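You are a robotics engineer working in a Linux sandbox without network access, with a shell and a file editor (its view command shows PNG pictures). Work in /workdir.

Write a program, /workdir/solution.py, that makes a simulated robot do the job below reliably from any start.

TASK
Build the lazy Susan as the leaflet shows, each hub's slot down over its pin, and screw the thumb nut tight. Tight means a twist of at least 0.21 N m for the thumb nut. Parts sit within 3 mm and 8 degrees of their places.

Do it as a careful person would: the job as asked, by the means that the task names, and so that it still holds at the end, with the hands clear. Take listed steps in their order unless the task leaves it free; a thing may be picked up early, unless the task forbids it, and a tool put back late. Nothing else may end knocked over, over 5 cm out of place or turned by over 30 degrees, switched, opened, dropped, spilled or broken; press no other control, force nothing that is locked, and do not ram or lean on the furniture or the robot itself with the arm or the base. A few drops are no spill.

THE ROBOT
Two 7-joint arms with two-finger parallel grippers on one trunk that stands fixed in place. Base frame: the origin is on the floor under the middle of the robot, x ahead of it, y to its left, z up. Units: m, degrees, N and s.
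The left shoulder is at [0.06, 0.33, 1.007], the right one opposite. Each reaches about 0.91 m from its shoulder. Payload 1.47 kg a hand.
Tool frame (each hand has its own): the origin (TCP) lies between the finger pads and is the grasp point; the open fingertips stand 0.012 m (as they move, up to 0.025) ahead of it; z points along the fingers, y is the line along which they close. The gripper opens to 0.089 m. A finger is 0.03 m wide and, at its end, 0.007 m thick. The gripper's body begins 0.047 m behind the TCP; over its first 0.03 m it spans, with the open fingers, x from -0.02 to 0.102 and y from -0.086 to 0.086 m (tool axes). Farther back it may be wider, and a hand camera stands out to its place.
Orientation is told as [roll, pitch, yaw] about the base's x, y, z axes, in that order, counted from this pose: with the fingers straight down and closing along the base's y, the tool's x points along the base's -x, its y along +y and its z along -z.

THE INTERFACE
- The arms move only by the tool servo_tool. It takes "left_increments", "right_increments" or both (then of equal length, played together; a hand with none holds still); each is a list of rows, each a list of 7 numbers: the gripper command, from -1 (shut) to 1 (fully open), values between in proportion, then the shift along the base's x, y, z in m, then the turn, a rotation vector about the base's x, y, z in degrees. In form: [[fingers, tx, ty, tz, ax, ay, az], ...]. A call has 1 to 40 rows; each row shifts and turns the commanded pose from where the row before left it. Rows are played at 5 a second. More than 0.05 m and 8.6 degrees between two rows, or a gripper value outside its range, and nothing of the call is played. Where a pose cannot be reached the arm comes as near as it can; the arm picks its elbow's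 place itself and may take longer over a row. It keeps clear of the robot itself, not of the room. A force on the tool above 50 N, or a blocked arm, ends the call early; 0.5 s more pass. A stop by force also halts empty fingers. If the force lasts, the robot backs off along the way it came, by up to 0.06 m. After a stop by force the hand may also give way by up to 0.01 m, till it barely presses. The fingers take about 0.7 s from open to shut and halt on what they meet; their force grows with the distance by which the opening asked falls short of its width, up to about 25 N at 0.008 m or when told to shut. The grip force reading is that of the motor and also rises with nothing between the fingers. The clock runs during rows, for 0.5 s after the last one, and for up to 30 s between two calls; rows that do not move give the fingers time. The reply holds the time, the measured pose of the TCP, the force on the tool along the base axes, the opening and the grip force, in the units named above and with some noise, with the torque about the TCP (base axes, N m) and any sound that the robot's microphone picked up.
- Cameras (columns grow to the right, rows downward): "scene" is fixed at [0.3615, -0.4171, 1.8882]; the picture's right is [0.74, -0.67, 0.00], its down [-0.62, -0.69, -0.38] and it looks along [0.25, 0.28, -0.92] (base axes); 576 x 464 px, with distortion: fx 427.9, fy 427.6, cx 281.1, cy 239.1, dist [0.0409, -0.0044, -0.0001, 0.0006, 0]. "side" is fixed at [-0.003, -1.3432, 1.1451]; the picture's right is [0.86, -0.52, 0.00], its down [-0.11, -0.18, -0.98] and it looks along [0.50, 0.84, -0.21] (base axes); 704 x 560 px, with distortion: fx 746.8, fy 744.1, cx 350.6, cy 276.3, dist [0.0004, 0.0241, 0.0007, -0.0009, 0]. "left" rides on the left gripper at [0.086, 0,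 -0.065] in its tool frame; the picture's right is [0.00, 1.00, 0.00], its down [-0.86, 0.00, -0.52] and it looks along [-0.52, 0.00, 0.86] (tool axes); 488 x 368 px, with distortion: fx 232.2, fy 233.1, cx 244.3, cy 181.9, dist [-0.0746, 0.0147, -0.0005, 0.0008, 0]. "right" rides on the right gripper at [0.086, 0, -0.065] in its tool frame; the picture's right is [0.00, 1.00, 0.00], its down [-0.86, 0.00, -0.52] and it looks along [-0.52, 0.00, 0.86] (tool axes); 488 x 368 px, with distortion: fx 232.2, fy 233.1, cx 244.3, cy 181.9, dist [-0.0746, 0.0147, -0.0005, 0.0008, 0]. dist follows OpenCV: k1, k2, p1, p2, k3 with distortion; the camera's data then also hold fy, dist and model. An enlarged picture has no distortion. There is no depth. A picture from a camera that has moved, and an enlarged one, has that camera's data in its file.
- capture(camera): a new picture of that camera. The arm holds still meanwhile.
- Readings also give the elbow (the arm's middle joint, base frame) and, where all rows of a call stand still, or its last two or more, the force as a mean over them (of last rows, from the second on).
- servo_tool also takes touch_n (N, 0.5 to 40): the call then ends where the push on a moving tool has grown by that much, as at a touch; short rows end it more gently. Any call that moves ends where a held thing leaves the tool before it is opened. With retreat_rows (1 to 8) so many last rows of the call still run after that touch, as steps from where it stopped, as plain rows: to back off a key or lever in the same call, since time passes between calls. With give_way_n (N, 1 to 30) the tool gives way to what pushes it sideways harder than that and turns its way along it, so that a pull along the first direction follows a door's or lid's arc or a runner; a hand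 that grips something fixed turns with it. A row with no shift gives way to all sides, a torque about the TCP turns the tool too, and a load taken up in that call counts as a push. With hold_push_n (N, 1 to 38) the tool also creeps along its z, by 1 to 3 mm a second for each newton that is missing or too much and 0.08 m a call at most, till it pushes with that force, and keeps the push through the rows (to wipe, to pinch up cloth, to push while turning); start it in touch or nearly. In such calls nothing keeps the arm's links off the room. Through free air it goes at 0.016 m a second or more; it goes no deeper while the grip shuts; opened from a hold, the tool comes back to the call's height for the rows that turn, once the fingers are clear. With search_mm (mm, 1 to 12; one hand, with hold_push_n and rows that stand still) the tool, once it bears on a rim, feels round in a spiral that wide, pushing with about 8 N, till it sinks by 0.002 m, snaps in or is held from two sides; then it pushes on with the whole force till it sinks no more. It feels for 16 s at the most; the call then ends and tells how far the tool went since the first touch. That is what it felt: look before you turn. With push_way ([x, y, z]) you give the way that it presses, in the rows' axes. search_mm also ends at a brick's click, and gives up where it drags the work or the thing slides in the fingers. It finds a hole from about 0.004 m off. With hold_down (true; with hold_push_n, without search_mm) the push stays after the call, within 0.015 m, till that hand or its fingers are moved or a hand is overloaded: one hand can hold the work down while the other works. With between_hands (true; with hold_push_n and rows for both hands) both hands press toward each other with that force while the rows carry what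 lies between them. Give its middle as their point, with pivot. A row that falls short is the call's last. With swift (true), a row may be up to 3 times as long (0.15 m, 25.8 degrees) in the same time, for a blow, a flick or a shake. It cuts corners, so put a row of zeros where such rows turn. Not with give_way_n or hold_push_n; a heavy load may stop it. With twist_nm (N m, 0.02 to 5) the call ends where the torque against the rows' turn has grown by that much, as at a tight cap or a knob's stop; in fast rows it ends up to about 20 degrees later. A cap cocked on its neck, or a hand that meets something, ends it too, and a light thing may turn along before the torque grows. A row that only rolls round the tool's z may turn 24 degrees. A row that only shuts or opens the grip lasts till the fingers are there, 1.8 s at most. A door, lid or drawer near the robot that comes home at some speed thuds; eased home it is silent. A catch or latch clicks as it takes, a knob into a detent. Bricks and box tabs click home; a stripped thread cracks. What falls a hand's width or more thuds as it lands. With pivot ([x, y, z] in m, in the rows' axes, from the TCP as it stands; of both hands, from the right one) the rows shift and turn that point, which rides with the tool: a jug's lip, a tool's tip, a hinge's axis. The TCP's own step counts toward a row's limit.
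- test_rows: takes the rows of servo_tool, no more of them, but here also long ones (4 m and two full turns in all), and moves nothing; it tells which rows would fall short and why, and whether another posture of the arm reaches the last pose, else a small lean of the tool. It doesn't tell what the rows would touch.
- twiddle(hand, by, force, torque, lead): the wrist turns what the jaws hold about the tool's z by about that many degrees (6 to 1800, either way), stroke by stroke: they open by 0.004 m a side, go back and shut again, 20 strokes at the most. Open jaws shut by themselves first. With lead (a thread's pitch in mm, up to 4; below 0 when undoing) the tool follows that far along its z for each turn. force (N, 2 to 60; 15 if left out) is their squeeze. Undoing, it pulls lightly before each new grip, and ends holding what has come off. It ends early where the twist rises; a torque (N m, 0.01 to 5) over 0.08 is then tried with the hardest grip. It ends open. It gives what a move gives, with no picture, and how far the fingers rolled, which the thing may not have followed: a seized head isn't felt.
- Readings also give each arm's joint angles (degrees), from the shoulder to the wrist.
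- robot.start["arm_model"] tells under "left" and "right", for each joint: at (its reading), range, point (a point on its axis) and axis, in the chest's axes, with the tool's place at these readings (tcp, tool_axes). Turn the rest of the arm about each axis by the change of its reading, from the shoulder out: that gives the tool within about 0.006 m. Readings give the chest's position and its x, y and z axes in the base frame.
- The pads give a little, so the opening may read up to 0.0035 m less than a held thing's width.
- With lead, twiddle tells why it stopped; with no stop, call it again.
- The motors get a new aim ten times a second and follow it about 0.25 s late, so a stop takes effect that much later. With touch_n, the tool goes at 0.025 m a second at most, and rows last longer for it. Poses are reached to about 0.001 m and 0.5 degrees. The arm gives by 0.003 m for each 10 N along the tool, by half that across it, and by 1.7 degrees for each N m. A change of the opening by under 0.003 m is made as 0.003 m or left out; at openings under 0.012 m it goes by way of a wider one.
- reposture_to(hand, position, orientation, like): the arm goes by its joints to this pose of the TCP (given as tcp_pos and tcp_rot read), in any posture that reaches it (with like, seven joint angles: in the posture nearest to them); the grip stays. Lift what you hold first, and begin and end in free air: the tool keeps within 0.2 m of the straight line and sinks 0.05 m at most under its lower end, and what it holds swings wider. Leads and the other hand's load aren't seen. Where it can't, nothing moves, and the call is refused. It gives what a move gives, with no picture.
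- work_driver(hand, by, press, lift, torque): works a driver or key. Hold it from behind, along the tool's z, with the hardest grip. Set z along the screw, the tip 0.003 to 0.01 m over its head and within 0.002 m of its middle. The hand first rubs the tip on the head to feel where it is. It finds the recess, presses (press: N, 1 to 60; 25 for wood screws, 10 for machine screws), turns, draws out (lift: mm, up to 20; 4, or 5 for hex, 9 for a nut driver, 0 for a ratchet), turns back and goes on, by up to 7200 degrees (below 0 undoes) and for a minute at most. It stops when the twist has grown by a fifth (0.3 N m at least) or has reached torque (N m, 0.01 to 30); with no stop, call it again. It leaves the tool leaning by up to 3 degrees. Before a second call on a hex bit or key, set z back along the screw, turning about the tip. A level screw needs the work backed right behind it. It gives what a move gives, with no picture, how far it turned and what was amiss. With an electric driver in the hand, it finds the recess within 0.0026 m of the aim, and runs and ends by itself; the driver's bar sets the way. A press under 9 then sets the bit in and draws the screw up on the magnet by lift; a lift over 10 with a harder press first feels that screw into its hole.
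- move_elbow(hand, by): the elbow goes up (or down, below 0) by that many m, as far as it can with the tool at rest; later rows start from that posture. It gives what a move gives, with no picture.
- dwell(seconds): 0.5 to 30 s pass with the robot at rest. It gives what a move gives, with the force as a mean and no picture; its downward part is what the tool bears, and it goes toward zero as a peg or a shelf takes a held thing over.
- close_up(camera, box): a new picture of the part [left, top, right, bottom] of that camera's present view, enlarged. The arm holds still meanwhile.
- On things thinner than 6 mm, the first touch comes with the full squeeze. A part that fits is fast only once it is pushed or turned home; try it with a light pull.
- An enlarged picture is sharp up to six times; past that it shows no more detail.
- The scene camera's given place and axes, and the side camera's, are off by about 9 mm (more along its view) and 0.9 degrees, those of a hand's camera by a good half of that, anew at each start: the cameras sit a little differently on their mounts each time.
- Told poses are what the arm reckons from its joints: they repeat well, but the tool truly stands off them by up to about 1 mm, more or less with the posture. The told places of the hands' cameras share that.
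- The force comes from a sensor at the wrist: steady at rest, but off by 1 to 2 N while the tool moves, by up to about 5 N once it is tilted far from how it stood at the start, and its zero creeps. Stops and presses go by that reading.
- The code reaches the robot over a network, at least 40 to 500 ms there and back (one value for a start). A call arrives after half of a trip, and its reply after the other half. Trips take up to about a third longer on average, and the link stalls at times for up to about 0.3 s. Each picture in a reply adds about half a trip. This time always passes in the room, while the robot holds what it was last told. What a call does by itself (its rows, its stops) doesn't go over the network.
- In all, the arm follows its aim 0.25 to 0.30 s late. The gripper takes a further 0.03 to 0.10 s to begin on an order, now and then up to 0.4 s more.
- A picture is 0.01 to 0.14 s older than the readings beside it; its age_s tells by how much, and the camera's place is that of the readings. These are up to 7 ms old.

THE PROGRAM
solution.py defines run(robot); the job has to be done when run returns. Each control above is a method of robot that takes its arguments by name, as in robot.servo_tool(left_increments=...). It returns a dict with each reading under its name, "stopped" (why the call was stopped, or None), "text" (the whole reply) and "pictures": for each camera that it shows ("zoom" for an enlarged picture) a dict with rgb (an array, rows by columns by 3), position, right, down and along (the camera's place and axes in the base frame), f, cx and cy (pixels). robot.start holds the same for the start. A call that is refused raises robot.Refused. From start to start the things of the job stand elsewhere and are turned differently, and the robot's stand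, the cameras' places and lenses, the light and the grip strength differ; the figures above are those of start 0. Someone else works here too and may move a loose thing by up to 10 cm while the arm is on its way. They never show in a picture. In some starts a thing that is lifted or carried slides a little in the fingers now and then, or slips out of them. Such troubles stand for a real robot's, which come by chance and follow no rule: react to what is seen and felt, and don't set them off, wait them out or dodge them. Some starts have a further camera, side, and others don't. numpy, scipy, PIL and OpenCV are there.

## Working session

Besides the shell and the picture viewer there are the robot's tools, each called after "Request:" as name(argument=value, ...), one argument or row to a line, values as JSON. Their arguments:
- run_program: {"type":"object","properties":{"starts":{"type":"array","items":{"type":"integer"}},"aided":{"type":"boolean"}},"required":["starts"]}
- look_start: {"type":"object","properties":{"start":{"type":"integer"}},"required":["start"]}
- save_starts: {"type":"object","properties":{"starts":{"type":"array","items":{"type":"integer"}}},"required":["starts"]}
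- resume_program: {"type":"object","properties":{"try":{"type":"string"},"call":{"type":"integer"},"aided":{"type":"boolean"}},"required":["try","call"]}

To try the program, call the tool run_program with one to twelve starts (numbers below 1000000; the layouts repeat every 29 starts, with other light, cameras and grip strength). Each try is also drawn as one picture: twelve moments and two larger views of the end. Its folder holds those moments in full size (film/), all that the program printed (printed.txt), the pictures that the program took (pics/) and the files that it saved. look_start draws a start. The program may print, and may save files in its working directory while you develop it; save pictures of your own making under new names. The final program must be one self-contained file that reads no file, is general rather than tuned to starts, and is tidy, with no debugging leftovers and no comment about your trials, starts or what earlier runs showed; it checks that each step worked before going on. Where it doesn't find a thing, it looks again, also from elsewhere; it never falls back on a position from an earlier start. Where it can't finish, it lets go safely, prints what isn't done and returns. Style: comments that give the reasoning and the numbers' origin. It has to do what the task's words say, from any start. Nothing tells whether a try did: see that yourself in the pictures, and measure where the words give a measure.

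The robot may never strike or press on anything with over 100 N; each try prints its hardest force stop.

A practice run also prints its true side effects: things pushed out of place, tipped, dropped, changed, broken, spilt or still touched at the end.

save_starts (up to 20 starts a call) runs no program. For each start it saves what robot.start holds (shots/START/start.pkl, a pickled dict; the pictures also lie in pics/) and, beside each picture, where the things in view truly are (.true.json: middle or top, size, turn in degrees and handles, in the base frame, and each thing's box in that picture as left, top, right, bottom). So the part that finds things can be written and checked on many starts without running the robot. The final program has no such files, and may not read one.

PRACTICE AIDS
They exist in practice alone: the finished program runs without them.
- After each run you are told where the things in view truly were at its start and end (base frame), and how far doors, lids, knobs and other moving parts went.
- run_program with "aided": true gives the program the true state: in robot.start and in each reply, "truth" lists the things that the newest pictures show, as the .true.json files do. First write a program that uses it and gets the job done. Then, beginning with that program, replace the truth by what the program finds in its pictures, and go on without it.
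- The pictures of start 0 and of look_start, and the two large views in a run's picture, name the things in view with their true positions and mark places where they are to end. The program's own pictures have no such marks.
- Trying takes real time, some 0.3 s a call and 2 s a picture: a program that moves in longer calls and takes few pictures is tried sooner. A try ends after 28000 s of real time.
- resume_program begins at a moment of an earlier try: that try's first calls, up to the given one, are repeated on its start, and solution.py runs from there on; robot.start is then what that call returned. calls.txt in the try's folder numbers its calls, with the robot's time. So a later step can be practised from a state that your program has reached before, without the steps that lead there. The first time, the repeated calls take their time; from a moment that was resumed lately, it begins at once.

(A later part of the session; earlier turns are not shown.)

```bash
cd /workdir && sed -n 1,380p src/50_job.py
```

```text
# ---------------------------------------------------------------- the job

# The tool's axes in the pole's frame, and where the pole's axis passes between the pads.
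POLE_GRIP, POLE_IN_TOOL = tool(68, 90), np.array([0, 0, 0.018])
MIDDLE = np.array([0.75, -0.06, TABLE])   # of the room that the work takes up
TIGHT = 0.21        # N m, from the task
WRIST_LEVEL = 18    # with the right hand's fingers down, its last joint reads 0 at this azimuth of the camera


class Job:
    def __init__(self, robot):
        self.left, self.right = self.hands = Hand(robot, "left"), Hand(robot, "right")
        self.bench = Bench()
        self.wanted = ["pole", "plate", "nut"] + ["pin", "hub", "ring", "shelf", "collar"] * 2
        # A step that went wrong goes on from what these tell.
        self.attempts = 0
        self.worker = self.right    # the hand that fetched the step's part
        self.taken = None           # that part, and the pose that it was taken in
        self.awkward = None         # where the usual grip failed
        self.lost_at = MIDDLE       # where a part last slipped
        self.on_pole = False        # whether the part has left the fingers on the pole
        self.pin_depth = None       # how deep the pin that is being fitted sticks in its hole
        self.pin_yaw = 0.0          # the way that the newest pin lies in its hole
        self.nut_turns = 0.0

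    # ------------------------------------------------------------ moving about and looking

    def other(self, hand):
        return self.left if hand is self.right else self.right

    def hand_for(self, place):
        """The hand on that side of the table, with the other one out of its way."""
        hand = self.left if place[1] > MIDDLE[1] + 0.04 else self.right
        self.park(self.other(hand))
        if hand.astray:
            self.park(hand)
        return hand

    def travel(self, hand, place, axes, point=ORIGIN):
        for corner in self.bench.route(hand, (place - axes @ point, axes)):
            if not hand.is_at(*corner):
                hand.go(*corner)

    def park(self, hand):
        """Out of the other hand's way, before its own shoulder, where there is room to right the arm."""
        if hand.sign * (hand.tcp[1] - hand.home[1]) < -0.02 or hand.tcp[2] < hand.home[2] - 0.02 or hand.astray:
            self.travel(hand, hand.home, tool(0))
        if hand.astray:
            hand.reposture(*hand.pose, ELBOW_UP)

    def overlook(self, hand, place, turn=0, heights=(0.095, 0.15, 0.24)):
        """Bring a camera over a place, from as near to a side and as low as there is room for."""
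        floor = at_height(place, self.bench.floor_under(place))
        sides = hand.facing(place) + np.array(sorted(range(-40, 41, 20), key=lambda side: abs(side - turn)))
        poses = [(floor + up * UP - 0.085 * heading(side), tool(side)) for up in heights for side in sides]
        room = clearance(hand_shape(hand.order), poses, self.bench.blocks())
        for i in np.argsort(-np.minimum(room, 0.015), kind="stable"):
            if room[i] > 0.005 and hand.reaches(*poses[i]):
                return self.travel(hand, *poses[i])
        raise Mishap(f"no room to look at {np.round(place, 2)}")

    @property
    def side(self):
        """Each attempt looks from another side."""
        return (0, -20, 20, -40, 40)[self.attempts % 5]

    def scan(self, hand, sought=None):
        return self.bench.update(hand.look(), set(self.wanted), sought)

    def survey(self):
        """Two pictures of each half of the table, with the fingers shut so that they hide little."""
        for hand, outer, inner in ((self.left, 0.38, 0.14), (self.right, -0.50, -0.26)):
            hand.reposture(np.array([0.52, outer, 0.89]), tool(0, 56), ELBOW_UP)
            hand.set_fingers(0)
            self.scan(hand)
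            hand.go(np.array([0.52, inner, 0.89]), tool(-10 * hand.sign, 56))
            view = hand.look()
            self.bench.see_base(view)
            self.bench.update(view, set(self.wanted))

    def search(self, kind, found):
        """Look at one part of the table and of the trays after another, from where a thing was lost
        outward, till found() is true."""
        places = [np.array([x, y, TABLE]) for x in (0.6, 0.8) for y in (-0.52, -0.3, -0.1, 0.12, 0.36)]
        places += [at_height(f.centre + 0.07 * heading(a), f.high) for f in self.bench.floors() if f.low > TABLE for a in (120, -120)]
        for place in [self.lost_at] + sorted(places, key=lambda p: apart(p, self.lost_at)):
            if found():
                return
            hand = self.hand_for(place)
            hand.order = 0
            with suppress(Mishap):
                self.overlook(hand, place, self.side, (0.15, 0.2, 0.26))
                self.scan(hand, kind)

    def find_base(self):
        """The base is loose, so after a mishap it may be elsewhere, with the pole if that stands in it."""
        for hand in self.hands:
            self.park(self.other(hand))
            hand.order = 0
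            self.travel(hand, np.array([0.52, MIDDLE[1] + 0.2 * hand.sign, 0.89]), tool(self.side / 2 - 20 * hand.sign, 56))
            if self.bench.see_base(hand.look()):
                return
        if self.bench.socket is None:
            raise Mishap("the base is not to be seen")

    def calibrate(self, hand):
        """Three pictures of the socket from different sides tell how the hand's camera truly sits."""
        if self.attempts or self.bench.socket is None:
            self.find_base()
        self.park(self.other(hand))
        views = []
        for turn, offset, opening in ((0, (-0.07, 0, 0.04), 0.05), (-14, (-0.06, 0.04, 0.11), FULL_OPENING), (12, (-0.1, -0.04, 0.05), 0.02)):
            towards = hand.facing(self.bench.socket) + turn
            hand.order = opening
            self.travel(hand, self.bench.socket + yawed(towards) @ np.multiply(offset, [1, hand.sign, 1]), tool(towards))
            views.append(hand.look())
        mount, socket, yaw, share = calibrate_on_base(views, self.bench.socket, self.bench.yaw)
        if share < 0.7:
            raise Mishap("the base is not where it was seen")
        hand.mount, self.bench.socket, self.bench.yaw = mount, socket, yaw

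    # ------------------------------------------------------------ fetching

    def choose(self, kind):
        """A thing that has come down on another one goes first, else the one nearest to the pole, since
        the shelves will overhang it. Returns the hand for it, too."""
        bench, count = self.bench, self.wanted.count(kind)
        self.search(kind, lambda: len(bench.all(kind)) >= count)
        likeliest = sorted(bench.all(kind), key=lambda t: -t.score)[:count]
        if not likeliest:
            raise Mishap(f"no {kind} is to be seen")
        thing = min(likeliest, key=lambda t: (-bench.floor_under(t.place), apart(t.place, bench.socket)))
        self.worker = self.hand_for(self.right.home if kind == "pole" else thing.place)
        return self.worker, thing

    def confirm(self, hand, thing):
        """Look at a thing from a hand's width away, which also brings the map of its surroundings up to date."""
        hand.order = {"pole": 0, "pin": 0.02}.get(thing.kind, 0.06)
        self.overlook(hand, thing.place, self.side)
        self.bench.forget(thing)
        for seen in self.scan(hand, thing.kind):
            if seen.kind == thing.kind and apart(seen.place, thing.place) < (0.08 if thing.kind == "pole" else 0.04):
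                return seen
        raise Mishap(f"the {thing.kind} is not where it was seen")

    def roomiest(self, thing, opening, place, options):
        """Of grips (tool axes, the tool's point that goes to place, cost in degrees), the one that best
        keeps clear of other things, and the room that it has."""
        shape, blocks = hand_shape(opening), self.bench.blocks_round(thing)
        room = np.min([clearance(shape, [(place + up * UP - axes @ point, axes) for axes, point, _ in options], blocks)
                       for up in (0, 0.015)], 0)
        # Up to 8 mm of room, each mm is worth 10 degrees of a less handy grip.
        best = np.argmax(1e4 * np.minimum(room, 0.008) - [cost for _, _, cost in options])
        return options[best][0], options[best][1], room[best]

    def take(self, hand, thing, place, axes, width, lift):
        hand.grasp(thing.kind, place, axes, width)
        self.bench.forget(thing)
        self.taken, self.awkward = (thing, hand.pose), None
        hand.shift(lift * UP, step=0.012)

    def is_awkward(self, thing):
        return self.awkward is not None and apart(self.awkward, thing.place) < 0.015

    def fetch_round(self, hand, thing):
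        """Take a round part by its sides with the pads' low corners, which leaves its bore open to view."""
        kind, part = thing.kind, ROUND[thing.kind]
        thing = self.confirm(hand, thing)
        view = hand.look(thing.place + part.height * UP, 0.04)
        foot, _ = locate_lying(view, kind, thing.place)
        axes, towards = np.eye(3), hand.facing(foot)
        turns = [(turn, abs(turn)) for turn in range(-40, 41, 5)]
        if kind == "hub" and not self.is_awkward(thing):
            slot, score = locate_notch(view, foot)
            if score < 0.15:
                raise Mishap("the hub's slot is not to be seen")
            axes = yawed(slot)
            # The turn from the slot to the tool is kept at the pole, where the slot must lie along the pin.
            at_pole = hand.facing(self.bench.socket)
            turns = [(wrap(slot + at_pole + there - self.pin_yaw - towards, 180), there) for there in range(-21, 22, 3)]
            turns = [(here, max(abs(here), 2 * abs(there))) for here, there in turns]
        # The part's middle lies 1.5 mm behind the corner, so that the pads take it at its widest.
        point = low_corner(2 * part.radius) - tool(0).T @ [0.0015, 0, part.grip]
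        hand.order = 2 * part.radius + 0.016
        grip, _, room = self.roomiest(thing, hand.order, foot, [(tool(towards + turn), point, cost) for turn, cost in turns])
        if kind != "shelf" and (room < 0 or self.is_awkward(thing) or not hand.reaches(foot - grip @ point, grip)):
            self.lay_in_the_open(hand, thing, foot, axes)
            raise Mishap(f"the {kind} lay awkwardly")
        self.awkward = foot
        self.travel(hand, foot + (part.height + 0.018) * UP, grip, point)
        foot, share = locate_lying(hand.look(foot + part.height * UP, 0.04), kind, foot)
        if share < 0.6:
            raise Mishap(f"the {kind} is not where it was seen")
        hand.go(foot + (part.height + 0.005) * UP, grip, point)
        if hand.feel(foot, 3, point, 0.004) > 0.003:
            hand.shift(0.04 * UP)
            raise Mishap(f"the fingers met something beside the {kind}")
        self.take(hand, thing, foot, axes, 2 * part.radius, 0.045)

    def lay_in_the_open(self, hand, thing, place, axes):
        """Take a small part from above, and lay it where and how the usual grip can take it.
        axes have x along a pin or a hub's slot."""
        is_pin = thing.kind == "pin"
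        width = 2 * PIN_R if is_pin else 2 * ROUND[thing.kind].radius
        towards = hand.facing(place)

        def seed(grip):
            return towards, 30, 0, 100, 0, 30, wrap(towards - azimuth(grip[:, 0]))

        options = []
        for pitch, turn in product((0, 30, 45), range(0, 360, 180 if is_pin else 15)):
            grip, point = axes @ tool(turn, pitch), low_corner(width) * [pitch > 0, 1, 1]
            if abs(seed(grip)[6]) < 130 and hand.reaches(place + 0.04 * UP - grip @ point, grip, seed(grip)):
                options.append((grip, point, pitch + abs(seed(grip)[6]) / 4))
        if not options:
            raise Mishap(f"the {thing.kind} lies out of reach")
        hand.order = width + 0.013
        low = place + (-0.004 if is_pin else 0.002) * UP
        grip, point, _ = self.roomiest(thing, hand.order, low, options)
        self.travel(hand, hand.home, hand.axes)
        hand.reposture(hand.home + 0.02 * UP, grip, seed(grip))
        self.travel(hand, low + 0.035 * UP, grip, point)
        hand.feel(low, 3, point)
        self.take(hand, thing, place, axes, width, 0.04)
        goal = self.bench.free_place(at_height(hand.home + [0.06, 0, 0], TABLE + PIN_R * is_pin))
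        skew = wrap(azimuth(grip[:, 0]) - azimuth(axes[:, 0]))
        level = yawed(hand.facing(goal) + wrap(skew, 180) - skew)
        self.travel(hand, goal + 0.02 * UP, level @ hand.load.axes.T, hand.load.place)
        hand.feel(goal - 0.015 * UP, 3, hand.load.place)
        hand.release(0.012)
        self.bench.enter([thing._replace(place=goal, yaw=azimuth(level[:, 0]))])
        hand.shift(0.1 * UP)
        self.travel(hand, hand.home, hand.axes)
        hand.reposture(hand.home, tool(0), ELBOW_UP)

    def put_back(self, hand):
        """Set what the hand holds down where it came from."""
        thing, (tcp, axes) = self.taken
        self.travel(hand, tcp + 0.03 * UP, axes)
        hand.feel(tcp - 0.005 * UP, 3)
        hand.release(0.012)
        hand.shift(0.045 * UP)
        self.bench.enter([thing])

    # ------------------------------------------------------------ the pole

    def fetch_pole(self):
        """Take the pole by its middle from above, with the camera towards its stud."""
        hand, thing = self.choose("pole")
        thing = self.confirm(hand, thing)
        # Tang and stud look much alike from above, so both ways round are fitted in full.
        view = hand.look(thing.place, 0.125)
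        middle, yaw, scores = max((locate_lying_pole(view, thing.place, thing.yaw + end, 0.012) for end in (0, 180)),
                                  key=lambda fit: fit[2][1:].sum())
        if scores.min() < 0.3:
            raise Mishap("the pole's ends are not to be told")
        axes = lying_axes(np.radians(yaw)) @ POLE_GRIP
        hand.order = 0.034
        hand.shift(0.08 * UP)
        hand.reposture(middle + 0.15 * UP, axes, (20, 30, 0, 100, 0, 50, wrap(WRIST_LEVEL - yaw)))
        hand.go(middle - 0.05 * axes[:, 2], axes, POLE_IN_TOOL)
        middle, yaw, scores = locate_lying_pole(hand.look(), middle, yaw, 0.005)
        if scores[:2].min() < 0.3:
            raise Mishap("the pole is not where it was seen")
        lying = lying_axes(np.radians(yaw))
        axes = lying @ POLE_GRIP
        hand.go(middle - 0.03 * axes[:, 2], axes, POLE_IN_TOOL)
        if hand.feel(middle, 4, POLE_IN_TOOL, 0.005) > 0.003:
            hand.shift(-0.05 * axes[:, 2])
            raise Mishap("the fingers met something beside the pole")
        self.take(hand, thing, middle - POLE_LENGTH / 2 * lying[:, 2], lying, 2 * POLE_R, 0.03)
        self.bench.rests.append(Block(middle, yaw, (0.09, 0.016), 0, TABLE, POLE_ON_REST + 0.002))
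        return hand, yaw

    def stand_pole(self):
        """The right hand holds the pole over the socket, and the left one looks at both from two sides."""
        if self.attempts:
            self.find_base()
        (hand, yaw), bench = self.fetch_pole(), self.bench
        # The stud is first swung to the left while the pole lies level, the way that the wrist has room for.
        hand.shift(0.17 * UP)
        for turn in [(80 - WRIST_LEVEL - wrap(yaw - WRIST_LEVEL)) / 2] * 2:
            hand.go(hand.tcp, yawed(turn) @ hand.axes)
        grip = yawed(bench.yaw) @ POLE_GRIP
        hand.go(bench.socket + [-0.06, 0, 0.2], grip, POLE_IN_TOOL)
        for height in (0.09, 0.015):
            hand.go(bench.socket + (TANG_LENGTH + height) * UP, grip, hand.load.place)
        stations = [((-0.118, 0.02, 0.018), -28), ((-0.038, 0.125, 0.028), -42)]
        self.left.order = FULL_OPENING
        for _ in range(4):
            views = []
            for offset, towards in stations:
                self.travel(self.left, bench.socket + offset, tool(towards, 64))
                views.append(self.left.look(bench.socket + 0.025 * UP, 0.042))
            stations.reverse()
            shoulder, axes, socket, yaw, share = locate_tang(views, *hand.held(), bench.socket, bench.yaw)
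            if share < 0.5:
                raise Mishap("the tang and the socket are not to be seen")
            # The left camera tells how they lie to each other; the hands' own reckonings differ by up to 2 mm.
            hand.saw_held(shoulder, axes)
            bench.socket, bench.yaw = socket, yaw
            tip = hand.load.place - TANG_LENGTH * hand.load.axes[:, 2]
            hand.aim(socket + 0.003 * UP, yawed(yaw) @ hand.load.axes.T, tip)
            if hand.feel(socket - (TANG_LENGTH + 0.003) * UP, 5, tip, 0.002) < 0.006:
                break
            hand.go(socket + 0.008 * UP, None, tip)
        else:
            raise Mishap("the tang does not enter the socket")
        hand.release(0.03)
        hand.shift(-0.05 * hand.axes[:, 2])
        bench.top = socket + POLE_LENGTH * UP
        bench.stack.append(drum(ORIGIN, 0.012, TABLE, bench.top[2] + STUD_LENGTH))
        self.wanted.remove("pole")
        hand.shift(np.array([-0.05, -0.1, 0.03]))
        hand.reposture(np.array([0.58, socket[1] - 0.2, 0.9]), tool(8), ELBOW_UP)

    # ------------------------------------------------------------ pins

    def fetch_pin(self, hand, thing):
        """Take a pin just behind its middle, which on its rest is between the two cradles."""
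        thing = self.confirm(hand, thing)
        views = [hand.look(thing.place, 0.04)]
        self.overlook(hand, thing.place, wrap(azimuth(hand.axes[:, 2]) - hand.facing(thing.place) + 40, 80))
        views.append(hand.look(thing.place, 0.04))
        middle, axes, share = locate_lying_pin(views, thing.place, hand.facing(thing.place) + wrap(thing.yaw - hand.facing(thing.place), 180))
        if share < 0.5:
            raise Mishap("the pin is not where it was seen")
        # In these axes x runs along the pin and z up.
        along = axes @ pin_axes(0, 0).T
        on_floor = middle[2] - self.bench.floor_under(middle) < 0.008
        point = low_corner(2 * PIN_R) + tool(0).T @ [0.003, 0, 0.0045]
        options = [(along @ about(heading(0), roll) @ tool(0), point, 3 * abs(roll)) for roll in ([0] if on_floor else range(-18, 19, 6))]
        hand.order = 0.017
        grip, _, room = self.roomiest(thing, hand.order, middle, options)
        if room < 0 or self.is_awkward(thing) or abs(wrap(azimuth(axes[:, 2]) - hand.facing(middle))) > 60:
            self.lay_in_the_open(hand, thing, middle, along)
            raise Mishap("the pin lay awkwardly")
        self.awkward = middle
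        above = unit(np.cross(grip[:, 1], axes[:, 2]))
        self.travel(hand, middle + 0.02 * above, grip, point)
        middle, seen, share = relocate_pin(hand.look(middle, 0.035), middle, axes)
        if share < 0.5:
            raise Mishap("the pin is not where it was seen")
        hand.aim(middle + 0.012 * above, seen @ axes.T @ grip, point)
        # Beside a pin that lies flat, the pads meet the floor 1.5 mm early.
        if hand.feel(middle, 3, point, 0.002) > 0.002 + 0.0015 * on_floor:
            hand.shift(0.02 * above)
            raise Mishap("the fingers met something beside the pin")
        self.take(hand, thing, middle, seen, 2 * PIN_R, 0.014)
        if not on_floor:
            self.bench.rests.append(block_of(thing))

    def watch_hole(self, hand, hole):
        """Bring a hand's camera to where it sees a hole from the side, past the other hand."""
        offset, towards = ((-0.038, 0.135, 0.018), -50) if hand is self.left else ((-0.078, -0.085, 0.014), 45)
        hand.order = FULL_OPENING
        self.travel(hand, hole + offset, tool(towards, 62))

    def start_pin(self, height):
        """Stick a pin 12 mm into its hole, which is as far as it stands out of the fingers."""
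        if self.attempts and not self.bench.has_shelf:
            self.find_base()
        hand, thing = self.choose("pin")
        self.fetch_pin(hand, thing)
        helper, hole, yaw = self.other(hand), self.bench.socket + height * UP, self.bench.yaw
        # The left arm points along the hole only with its hand rolled to the side.
        grip = about(heading(yaw), -50 if hand is self.left else 0) @ tool(yaw)
        tip = hand.load.place + PIN_HALF * hand.load.axes[:, 2]
        self.travel(hand, hole - (POLE_R + 0.015) * heading(yaw), grip, tip)
        self.watch_hole(helper, hole)
        for _ in range(8):
            between = (hole + hand.at(tip)) / 2
            hole, _, middle, axes, share = locate_pin_at_hole(hand.look(between, 0.035), helper.look(between, 0.035), hole, yaw, *hand.held())
            if share < 0.5:
                raise Mishap("the pin and its hole are not to be seen")
            hand.saw_held(middle, axes)
            tip = hand.load.place + PIN_HALF * hand.load.axes[:, 2]
            mouth = hole - POLE_R * heading(yaw)
```

```bash
cd /workdir && sed -n 381,720p src/50_job.py; cat dev/wrap.py dev/ed.py
```

```text
            near = np.linalg.norm(hand.at(tip) - mouth) < 0.007
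            hand.aim(mouth - 0.004 * heading(yaw), swing(axes[:, 2], heading(yaw)) @ hand.axes, tip)
            if near:
                self.pin_depth = 0.011
                if hand.feel(mouth + 0.012 * heading(yaw), 4, tip, 0.002) < 0.004:
                    break
                self.pin_depth = None
                hand.go(mouth - 0.005 * heading(yaw), None, tip)
        else:
            raise Mishap("the pin does not enter its hole")
        hand.release(0.012)
        hand.shift(-0.04 * heading(yaw))

    def centre_pin(self, hole):
        """The right hand takes the pin by its tail, levels it and slides it till it stands out equally."""
        hand, yaw = self.right, self.bench.yaw
        if self.left.astray:
            self.park(self.left)
        self.watch_hole(self.left, hole)
        # The tail goes 9.5 mm between the pads, so high up that their upper corners stay off the pole.
        tail = np.array([0.006, 0, fingertip(2 * PIN_R)]) - 0.0095 * tool(0).T @ heading(0)
        for tolerance in (0.0014, 0.0014, 0.0016, 0.002, 0.0022):
            hand.order = 0.05
            self.travel(hand, hole - 0.075 * heading(yaw), tool(yaw), tail)
            centre = hole + (self.pin_depth - 0.0345) * heading(yaw)
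            lookers = [self.left] if self.pin_depth > PIN_THROUGH else [hand, self.left]
            views = [h.look(centre, 0.04) for h in lookers]
            for depth in (self.pin_depth, 0.011, 0.021, 0.032, 0.042):
                seen, middle, axes, share = locate_pin_in_hole(views, hole, yaw, depth)
                if share >= 0.5:
                    break
            else:
                self.pin_depth, self.lost_at = None, hole
                raise Mishap("the pin is not to be seen in its hole")
            out = (middle - seen) @ heading(yaw)
            if abs(out) < tolerance:
                self.pin_depth, self.pin_yaw = None, azimuth(axes[:, 2])
                return
            if hand in lookers:
                hole = seen
            # Shutting swings the pin square to the pads.
            hanging = pin_axes(np.radians(yaw), np.arcsin(axes[2, 2]))
            middle = at_height(hole + out * heading(yaw), hole[2] + middle[2] - seen[2])
            end, grip = middle - PIN_HALF * hanging[:, 2], swing(heading(yaw), hanging[:, 2]) @ tool(yaw)
            hand.order = 0.02
            hand.go(end - 0.006 * heading(yaw), grip, tail)
            hand.aim(end, grip, tail)
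            hand.grasp("pin", middle, hanging, 2 * PIN_R)
            hand.aim(at_height(middle, hole[2] - 0.0002), tool(yaw), hand.load.place)
            short = hand.feel(hole, 4, hand.load.place, 0.002)
            self.pin_depth = PIN_HALF + POLE_R + np.sign(out) * short
            hand.release(0.012)
            hand.shift(-0.02 * heading(yaw))
        raise Mishap("the pin does not slide home")

    def fit_pin(self, height):
        if self.pin_depth is None:
            self.start_pin(height)
        self.centre_pin(self.bench.socket + height * UP)
        self.wanted.remove("pin")

    # ------------------------------------------------------------ parts that go over the pole

    def see_top(self, hand, bare):
        """The pole leans in its socket as the last touch left it, by up to 8 mm at its top."""
        top, share = locate_pole_top(hand.look(self.bench.top + 0.008 * UP, 0.04), self.bench.top, bare, 0.015)
        if share < 0.55:
            raise Mishap("the pole's top is not where it was seen")
        self.bench.top = at_height(top, self.bench.top[2])

    def hover(self, hand, towards, point):
        """Go to where the camera sees the pole's top past a held part."""
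        self.travel(hand, self.bench.top + (STUD_LENGTH + 0.014) * UP - 0.07 * heading(towards), tool(towards), point)

    def bring_over(self, hand, towards):
        """Hold the part upright 5 mm over the stud's tip."""
        kind = hand.load.kind
        self.hover(hand, towards, hand.load.place)
        foot, axes = hand.held()
        foot, axes, share = locate_held(hand.look(foot + ROUND[kind].height * UP, 0.04), kind, foot, axes)
        if share < 0.55:
            raise Mishap(f"the {kind} has shifted too far in the fingers")
        hand.saw_held(foot, axes)
        if kind != "shelf":
            self.see_top(hand, bare=kind != "nut")
        upright = swing(hand.held()[1][:, 2], UP) @ hand.axes
        hand.go(self.bench.top + (STUD_LENGTH + 0.012) * UP, upright, hand.load.place)
        hand.aim(self.bench.top + (STUD_LENGTH + 0.005) * UP, upright, hand.load.place)

    def on_axis(self, z):
        """The point of the leaning pole's axis at a height."""
        socket, top = self.bench.socket, self.bench.top
        return socket + (top - socket) * (z - socket[2]) / (top[2] - socket[2])

    def leave(self, hand):
        hand.shift(0.03 * UP - 0.06 * heading(azimuth(hand.axes[:, 2])))

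    def lower(self, hand, seat):
        """Lead the held part down till it bears on something. Tells whether the pole is in its bore."""
        kind, top = hand.load.kind, self.bench.top[2]
        rim = top + STUD_LENGTH * (kind == "plate")
        for _ in range(4):
            entering = hand.held()[0][2] > top - 0.015
            if not entering or hand.feel(self.on_axis(max(seat - 0.004, top - 0.02)), 4, hand.load.place) < 0.004:
                if hand.held()[0][2] > seat + 0.004:
                    hand.feel(self.on_axis(seat - 0.004), 6, hand.load.place, 0.005)
            z = hand.held()[0][2]
            if z > rim - 0.004:
                return False
            # A part may have slid some mm in the pads unseen, and a hub may ride on its pin.
            if z < seat + (0.015 if kind == "hub" else 0.008):
                break
            # It has tipped in the pads and jams; a pull would draw the pole out of its socket. Rocked by
            # twice its play, it turns in the pads till it lies against one side, whichever way it was.
            play = min(np.degrees(0.001 / min(rim - z, ROUND[kind].height)), 8)
            middle = hand.load.place + min(rim - z, ROUND[kind].height) / 2 * hand.load.axes[:, 2]
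            for tip in (2 * play, -play):
                hand.go(hand.at(middle), about(hand.axes[:, 1], tip) @ hand.axes, middle)
            hand.saw_held(hand.at(middle) - (hand.at(middle)[2] - z) * UP, swing(hand.held()[1][:, 2], UP) @ hand.held()[1])
        return True

    def put_on(self, kind, seat):
        """Fetch a part, lead it down the pole to its seat (a height) and let go."""
        if self.attempts and not self.bench.has_shelf:
            self.find_base()
        hand, thing = self.choose(kind)
        towards = hand.facing(self.bench.socket)
        if kind == "shelf":
            # A shelf hides the pole from the camera above it, so the look comes first.
            hand.order = 0.05
            self.hover(hand, towards, low_corner(0.05))
            self.see_top(hand, bare=True)
        self.fetch_round(hand, thing)
        if kind == "hub":
            towards += wrap(self.pin_yaw - azimuth(tool(towards) @ hand.load.axes[:, 0]), 180)
        self.lead_down(hand, seat, towards)

    def lead_down(self, hand, seat, towards):
        for _ in range(3):
            self.bring_over(hand, towards)
            if self.lower(hand, seat):
                self.on_pole = True
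                return hand.release()
            self.lift_off(hand)
        raise Mishap(f"the {hand.load.kind} does not go over the pole")

    def lift_off(self, hand):
        self.on_pole = False
        hand.go(self.on_axis(self.bench.top[2] + STUD_LENGTH + 0.014), None, hand.load.place, 0.015)

    def feel_foot(self, hand, kind, seat):
        """How far over its seat a part on the pole is: the fingers straddle the pole, 2.5 mm from it,
        and come down on the part's top. That holds however it lay in the fingers."""
        part, point = ROUND[kind], low_corner(0.024)
        top = seat + part.height
        if hand.order < 2 * part.radius:
            hand.set_fingers(2 * part.radius + 0.016)
        hand.go(self.on_axis(max(top + 0.012, hand.at(point)[2] + part.height)), None, point)
        hand.set_fingers(0.024)
        hand.feel(self.on_axis(top - 0.006), 3, point, 0.005)
        return hand.at(point)[2] - top

    def reseat(self, hand, kind, seat, over):
        """Take a part again that has come to rest too high: on the pole's top, or a hub on its pin."""
        part = ROUND[kind]
        hand.set_fingers(2 * part.radius + 0.016)
        hand.go(self.on_axis(seat + over + part.height / 2), None, low_corner(2 * part.radius), 0.01)
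        hand.grasp(kind, self.on_axis(seat + over), np.eye(3), 2 * part.radius)
        if seat + over > self.bench.top[2] - 0.004:
            self.lift_off(hand)
            return self.lead_down(hand, seat, azimuth(hand.axes[:, 2]))
        for turn in (7, -14, 21, -28, 35, -42) if kind == "hub" else (0,):
            hand.go(self.on_axis(seat + over + 0.002), yawed(turn) @ hand.axes, hand.load.place)
            if hand.feel(self.on_axis(seat - 0.004), 6, hand.load.place, 0.002) < 0.007:
                break
        hand.release()

    def slide_on(self, kind, seat):
        if not self.on_pole:
            self.put_on(kind, seat)
        hand = self.worker
        over = self.feel_foot(hand, kind, seat)
        if over > 0.003:
            self.reseat(hand, kind, seat, over)
            over = self.feel_foot(hand, kind, seat)
        if over > 0.003:
            hand.shift(0.005 * UP)
            raise Mishap(f"the {kind} stands {1000 * over:.0f} mm over its seat")
        self.leave(hand)
        if over < -0.0035:
            self.on_pole = False
            raise Mishap(f"the {kind} is not on the pole")
        radius, height = (TRAY_R, TRAY_HEIGHT) if kind == "shelf" else (ROUND[kind].radius, ROUND[kind].height)
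        self.bench.stack.append(drum(ORIGIN, radius, seat, seat + height))
        self.wanted.remove(kind)

    # ------------------------------------------------------------ the thumb nut

    def turn_about(self, hand, place, point, start, end, pitch, settle):
        steps = np.linspace(start, end, int(abs(end - start) / 8) + 2)[1:]
        hand.play([(place - tool(a, pitch) @ point, tool(a, pitch)) for a in steps], settle)

    def stroke_range(self, hand, place, point, pitch):
        """The azimuths between which the hand can swing about the nut with its elbow well bent."""
        middle, ends = hand.facing(place), []
        for way in (5, -5):
            joints, towards = ELBOW_UP, middle
            while abs(towards - middle) < 45:
                joints = hand.arm.solve(place - tool(towards + way, pitch) @ point, tool(towards + way, pitch), joints)
                if joints is None or joints[3] < 60:
                    break
                towards += way
            ends.append(towards)
        return ends

    def start_nut(self):
        """Set the nut on the stud and give it its first turn in the same grip, so that the thread takes it."""
        hand, thing = self.choose("nut")
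        self.fetch_round(hand, thing)
        start, end = self.stroke_range(hand, self.bench.top + STUD_LENGTH * UP, hand.load.place, 60)
        self.bring_over(hand, start)
        tip = self.bench.top + STUD_LENGTH * UP
        if not 0.002 < hand.feel(tip - 0.007 * UP, 2, hand.load.place, 0.001) < 0.012:
            hand.shift(0.02 * UP)
            raise Mishap("the nut does not meet the stud")
        foot, turned = hand.held()[0] - 0.0003 * UP, yawed(end - start) @ hand.axes
        hand.play(line(hand.pose, (foot - turned @ hand.load.place, turned), hand.load.place))
        self.on_pole, self.nut_turns = True, 0.0
        hand.release()

    def tighten_nut(self):
        """Stroke by stroke, with the fingers nearly level so that the nut lies well between the pads."""
        hand, pitch = self.right, 82
        if self.bench.over_pole(self.worker.at(low_corner(0))):
            self.leave(self.worker)
        self.park(self.left)
        foot = self.bench.top + (STUD_LENGTH - 0.001) * UP
        point = np.array([-0.015, 0, 0.012]) - tool(0, pitch).T @ (0.008 * UP)
        start, end = self.stroke_range(hand, foot, point, pitch)
        hand.order = 0.044
        self.travel(hand, foot - 0.04 * heading(start), tool(start, pitch), point)
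        hand.go(foot, None, point, 0.01)
        seated, twists = self.bench.top[2] + ROUND["plate"].height, []
        while self.nut_turns < 12:
            place = at_height(foot, max(foot[2] - PITCH * self.nut_turns, seated))
            self.turn_about(hand, place, point, azimuth(hand.axes[:, 2]), start, pitch, 3)
            idle = hand.moment[2]
            try:
                hand.grasp("nut", place, np.eye(3), 2 * ROUND["nut"].radius)
            except Mishap:
                # It may have fallen off, unless the thread already holds it.
                self.on_pole, self.lost_at = self.nut_turns > 1.5, foot
                self.leave(hand)
                raise
            # The twist rises within 5 degrees and is read well only at rest: short steps for the last turn.
            stops = np.linspace(start, end, 2 if self.nut_turns < 5.4 else round((start - end) / 13) + 1)
            for a, b in zip(stops, stops[1:]):
                self.turn_about(hand, hand.at(point), point, a, b, pitch, 4)
                if hand.moment[2] - idle > TIGHT + 0.09:
                    break
            self.nut_turns += (start - b) / 360
            # The sensor's zero changes with the posture, so the twist is what goes when the fingers open.
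            loaded = hand.moment[2]
            hand.release(0.012)
            twists.append(loaded - hand.moment[2])
            # It is read to 0.015 N m. Weak fingers slip early; then the mean of three strokes has to do.
            if twists[-1] > TIGHT + 0.05 or sum(twists[-3:]) / 3 > TIGHT + 0.015:
                self.leave(hand)
                # The stud stands 8.8 mm out of the plate, which is 7 turns less the thread's lead-in.
                if self.nut_turns < 4.5:
                    raise Unfinished("the thumb nut binds before it is down")
                print(f"The thumb nut took {twists[-1]:.2f} N m.")
                return
        raise Unfinished("the thumb nut does not come tight")

    def fit_nut(self):
        if not self.on_pole:
            self.start_nut()
        self.tighten_nut()

    # ------------------------------------------------------------ the whole

    def steps(self):
        yield "look over the table", self.survey
        for hand in (self.right, self.left):
            yield f"check the {hand.side} camera", partial(self.calibrate, hand)
        yield "stand the pole in the base", self.stand_pole
        for tier, height in zip(("lower", "upper"), HOLE_HEIGHTS):
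            yield f"fit the {tier} pin", partial(self.fit_pin, height)
            seat = SOCKET_TOP + height - HUB_DROP
            for kind in ("hub", "ring", "shelf", "collar"):
                yield f"fit the {tier} {kind}", partial(self.slide_on, kind, seat)
                seat += ROUND[kind].height
        yield "fit the pivot plate", partial(self.slide_on, "plate", SOCKET_TOP + POLE_LENGTH)
        yield "screw the thumb nut tight", self.fit_nut

    def empty_hands(self):
        """What is on the pole or in it already is let go there; anything else is put back."""
        for hand in self.hands:
            if not hand.load:
                continue
            place, _ = hand.held()
            if self.pin_depth or self.bench.over_pole(place) and place[2] < self.bench.top[2] + STUD_LENGTH:
                self.on_pole = True
                hand.release()
            else:
                self.put_back(hand)

    def attempt(self, name, step):
        self.on_pole = False
        for self.attempts in range(10):
            try:
                self.empty_hands()
                return step()
            except Mishap as mishap:
                print(f"{name}: {mishap}")
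                if isinstance(mishap, Slipped):
                    self.lost_at, self.on_pole = mishap.place, self.bench.over_pole(mishap.place)
        raise Unfinished("ten attempts failed")


def run(robot):
    job = Job(robot)
    steps = list(job.steps())
    try:
        while steps:
            job.attempt(*steps[0])
            steps.pop(0)
        print("The lazy Susan is built.")
    except (Unfinished, robot.Refused) as trouble:
        print(f"Stopped: {trouble}. Not done: {', '.join(name for name, _ in steps)}.")
    try:
        job.empty_hands()
        for hand in job.hands:
            job.park(hand)
    except (Mishap, robot.Refused) as trouble:
        print(f"The hands are not parked: {trouble}")


# ================= development wrapper (not part of the final program)
import builtins, pickle, traceback, time as _time, warnings
warnings.simplefilter('ignore')
np.set_printoptions(precision=4, suppress=True, linewidth=220)
_LOG = open('log.txt', 'w'); _REC = open('rec.pkl', 'wb'); _S = dict(n=0, t=0, T={})
def _log(*a): builtins.print(*a, file=_LOG, flush=True)
def print(*a): builtins.print(f"[{_S['n']} t{_S['t']:.0f}]", *a); _log('!!', *a)
def _rec(x): pickle.dump(x, _REC); _REC.flush()
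def _short(x):
    if isinstance(x, View): return f'V{x.n}'
    if isinstance(x, np.ndarray): return 'R' + str(turn_of(x).round(1)) if x.shape == (3, 3) else str(x)
    if isinstance(x, (float, np.floating)): return f'{x:.3f}'
    if isinstance(x, (list, tuple)): return '(' + ' '.join(_short(y) for y in x) + ')'
    return str(x)
def _pack(x):
    if isinstance(x, View): return dict(view=x.n, opening=x.opening, mount=x.mount0)
    return [_pack(y) for y in x] if isinstance(x, list) else x
_vinit = View.__init__
def _vi(self, picture, opening, mount):
    _vinit(self, picture, opening, mount); self.n = picture.get('n'); self.mount0 = mount
View.__init__ = _vi
def _wrap(name):
    f = globals()[name]
    def g(*a, **k):
        packed = [_pack(x) for x in a]; r = f(*a, **k)
        _rec(dict(fit=name, args=packed, kw=k, out=r, T=dict(_S['T']), n=_S['n']))
        _log('  ~', name, _short(a[0]), a[1] if isinstance(a[1], str) else '', '->', _short(r)); return r
    globals()[name] = g
for _n in [n for n in list(globals()) if n.startswith(('locate_', 'calibrate_on_base'))]: _wrap(_n)
_upd = Bench.update
def _u(self, view, *a, **k):
    r = _upd(self, view, *a, **k); _log('  ~ map', view.n, ' '.join(f'{t.kind}({t.place[0]:.3f},{t.place[1]:.3f};{t.score:.2f})' for t in r)); return r
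Bench.update = _u
class _Robot:
    def __init__(s, r): s.r = r; s.start = r.start; s.Refused = r.Refused; s.note(r.start)
    def note(s, r):
        for t in r.get('truth', []):
            for k in [k for k, o in _S['T'].items() if o['name'] == t['name'] and (t['name'] in ('carousel base', 'carousel pole', 'pole rest', 'pivot plate', 'thumb nut') or np.linalg.norm(np.subtract(o['centre'], t['centre'])) < 0.004)]: del _S['T'][k]
            _S['T'][(t['name'], _S['n'], tuple(t['centre']))] = t
    def __getattr__(s, name):
        def call(**k):
            try: r = getattr(s.r, name)(**k)
            except s.Refused as e: _log('REFUSED', name, e); raise
            _S['n'] += 1; _S['t'] = r.get('time', _S['t']); s.note(r)
            for cam, p in r.get('pictures', {}).items():
                p['n'] = _S['n']; q = dict(p); q['rgb'] = cv2.imencode('.png', p['rgb'])[1]; q['cam'] = k.get('camera'); q['truth'] = r.get('truth'); _rec(dict(pic=q))
                if r.get('truth') and cam == 'zoom':
                    c = np.array(p['position']); d = np.array(p['along'])
                    near = sorted([t for t in r['truth'] if 'rest' not in t['name']], key=lambda t: np.linalg.norm(t['centre'] - c - 0.12 * d))[:2]
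                    _log(_S['n'], 'zoom', k['camera'][0], ' '.join(f"{t['name'].split()[-1]}{t['centre']}y{t['yaw']:.0f}t{t['tilt']}" for t in near))
            h = k.get('hand') or ('left' if 'left_increments' in k else 'right')
            if h + '_tcp_pos' in r and name not in ('capture', 'close_up'):
                R = Rotation.from_euler('xyz', r[h + '_tcp_rot'], degrees=True).as_matrix() @ FINGERS_DOWN
                ex = [l[:110] for l in r['text'].split('\n') if l and not l.startswith(('left_', 'right_', 'time', 'chest')) and 'stops so far' not in l and 'joints allow' not in l]
                _log(_S['n'], f"t{r['time']:.0f}", name[:4], h[0], len(k.get(h + '_increments', [])), np.array(r[h + '_tcp_pos']), f'az{azimuth(R[:, 2]):.0f}', 'F', r[h + '_ft_force'], 'M', r[h + '_moment'][2], 'o', r[h + '_opening'],
                     np.round(r[h + '_joint angles']).astype(int), 'touch' if 'touch_n' in k else '', ex or '')
            return r
        return call
_att = Job.attempt
def _a(self, name, step):
    if STOP and STOP in name: raise Unfinished('dev stop')
    _log('==', name); _att(self, name, step)
Job.attempt = _a
_run = run
def run(robot):
    try: _run(_Robot(robot))
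    except Exception: builtins.print(traceback.format_exc()[-900:]); _log(traceback.format_exc())
    builtins.print(f"calls {_S['n']} time {_S['t']:.0f} cpu {_time.process_time():.0f}")
# ---- injected drops
import random as _random
DROP = {}
_play = Hand.play
def _p(self, poses, settle=2, **o):
    job = _S.get('job')
    if self.load and not o and len(poses) > 3 and _S.get('drop') and _S['step'].endswith(self.load.kind + _S['tail']) and not job.on_pole and not job.pin_depth:
        at = [t + a @ self.load.place for t, a in poses]
        ks = [k for k, p in enumerate(at) if 0.03 < p[2] - job.bench.floor_under(p) < _S['high']]
        if ks and (_random.random() < 0.75 if len(poses) > 5 else _random.random() < 0.15):
            k = _random.choice(ks); _S['drop'] -= 1
            rows = [[-1 if i < k else 2 * (self.load.width + 0.02) / FULL_OPENING - 1, *(b - a), *turn_of(B @ A.T)] for i, ((a, A), (b, B)) in enumerate(zip([self.pose] + poses, poses))][:k + 2]
            print(f'INJECT {self.load.kind} at {at[k].round(3)} over {at[k][2] - job.bench.floor_under(at[k]):.2f}')
            self.robot.servo_tool(**{self.side + '_increments': np.array(rows, float).tolist()})
            return _play(self, [], 4)
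    _play(self, poses, settle, **o)
Hand.play = _p
_att2 = Job.attempt
def _a2(self, name, step):
    kind = [k for k in DROP if k in name.replace('in the base', '')]
    _S.update(job=self, step=name, tail=' in the base' if 'pole' in name else ' tight' if 'nut' in name else '', high=_random.choice([0.12, 0.12, 0.2]), drop=int(bool(kind) and _random.random() < DROP[kind[0]]))
    _att2(self, name, step)
Job.attempt = _a2
_feel_foot = Job.feel_foot
def _ff(self, hand, kind, seat):
    r = _feel_foot(self, hand, kind, seat); _log(f'  ~ over {kind} {r * 1e3:.1f}'); return r
Job.feel_foot = _ff
def sub(path, old, new):
    path='/workdir/src/'+path; s=open(path).read(); assert s.count(old)==1, (path, old[:60], s.count(old)); open(path,'w').write(s.replace(old,new))
def between(path, a, b, new):
    path='/workdir/src/'+path; s=open(path).read(); assert s.count(a)==1,(a,s.count(a)); i=s.index(a); j=s.index(b,i+1) if b else len(s); open(path,'w').write(s[:i]+new+s[j:])
H,G,V,L,S,A,B,J='00_head.py 10_geometry.py 20_view.py 30_locate.py 35_spot.py 40_hand.py 45_bench.py 50_job.py'.split()
```

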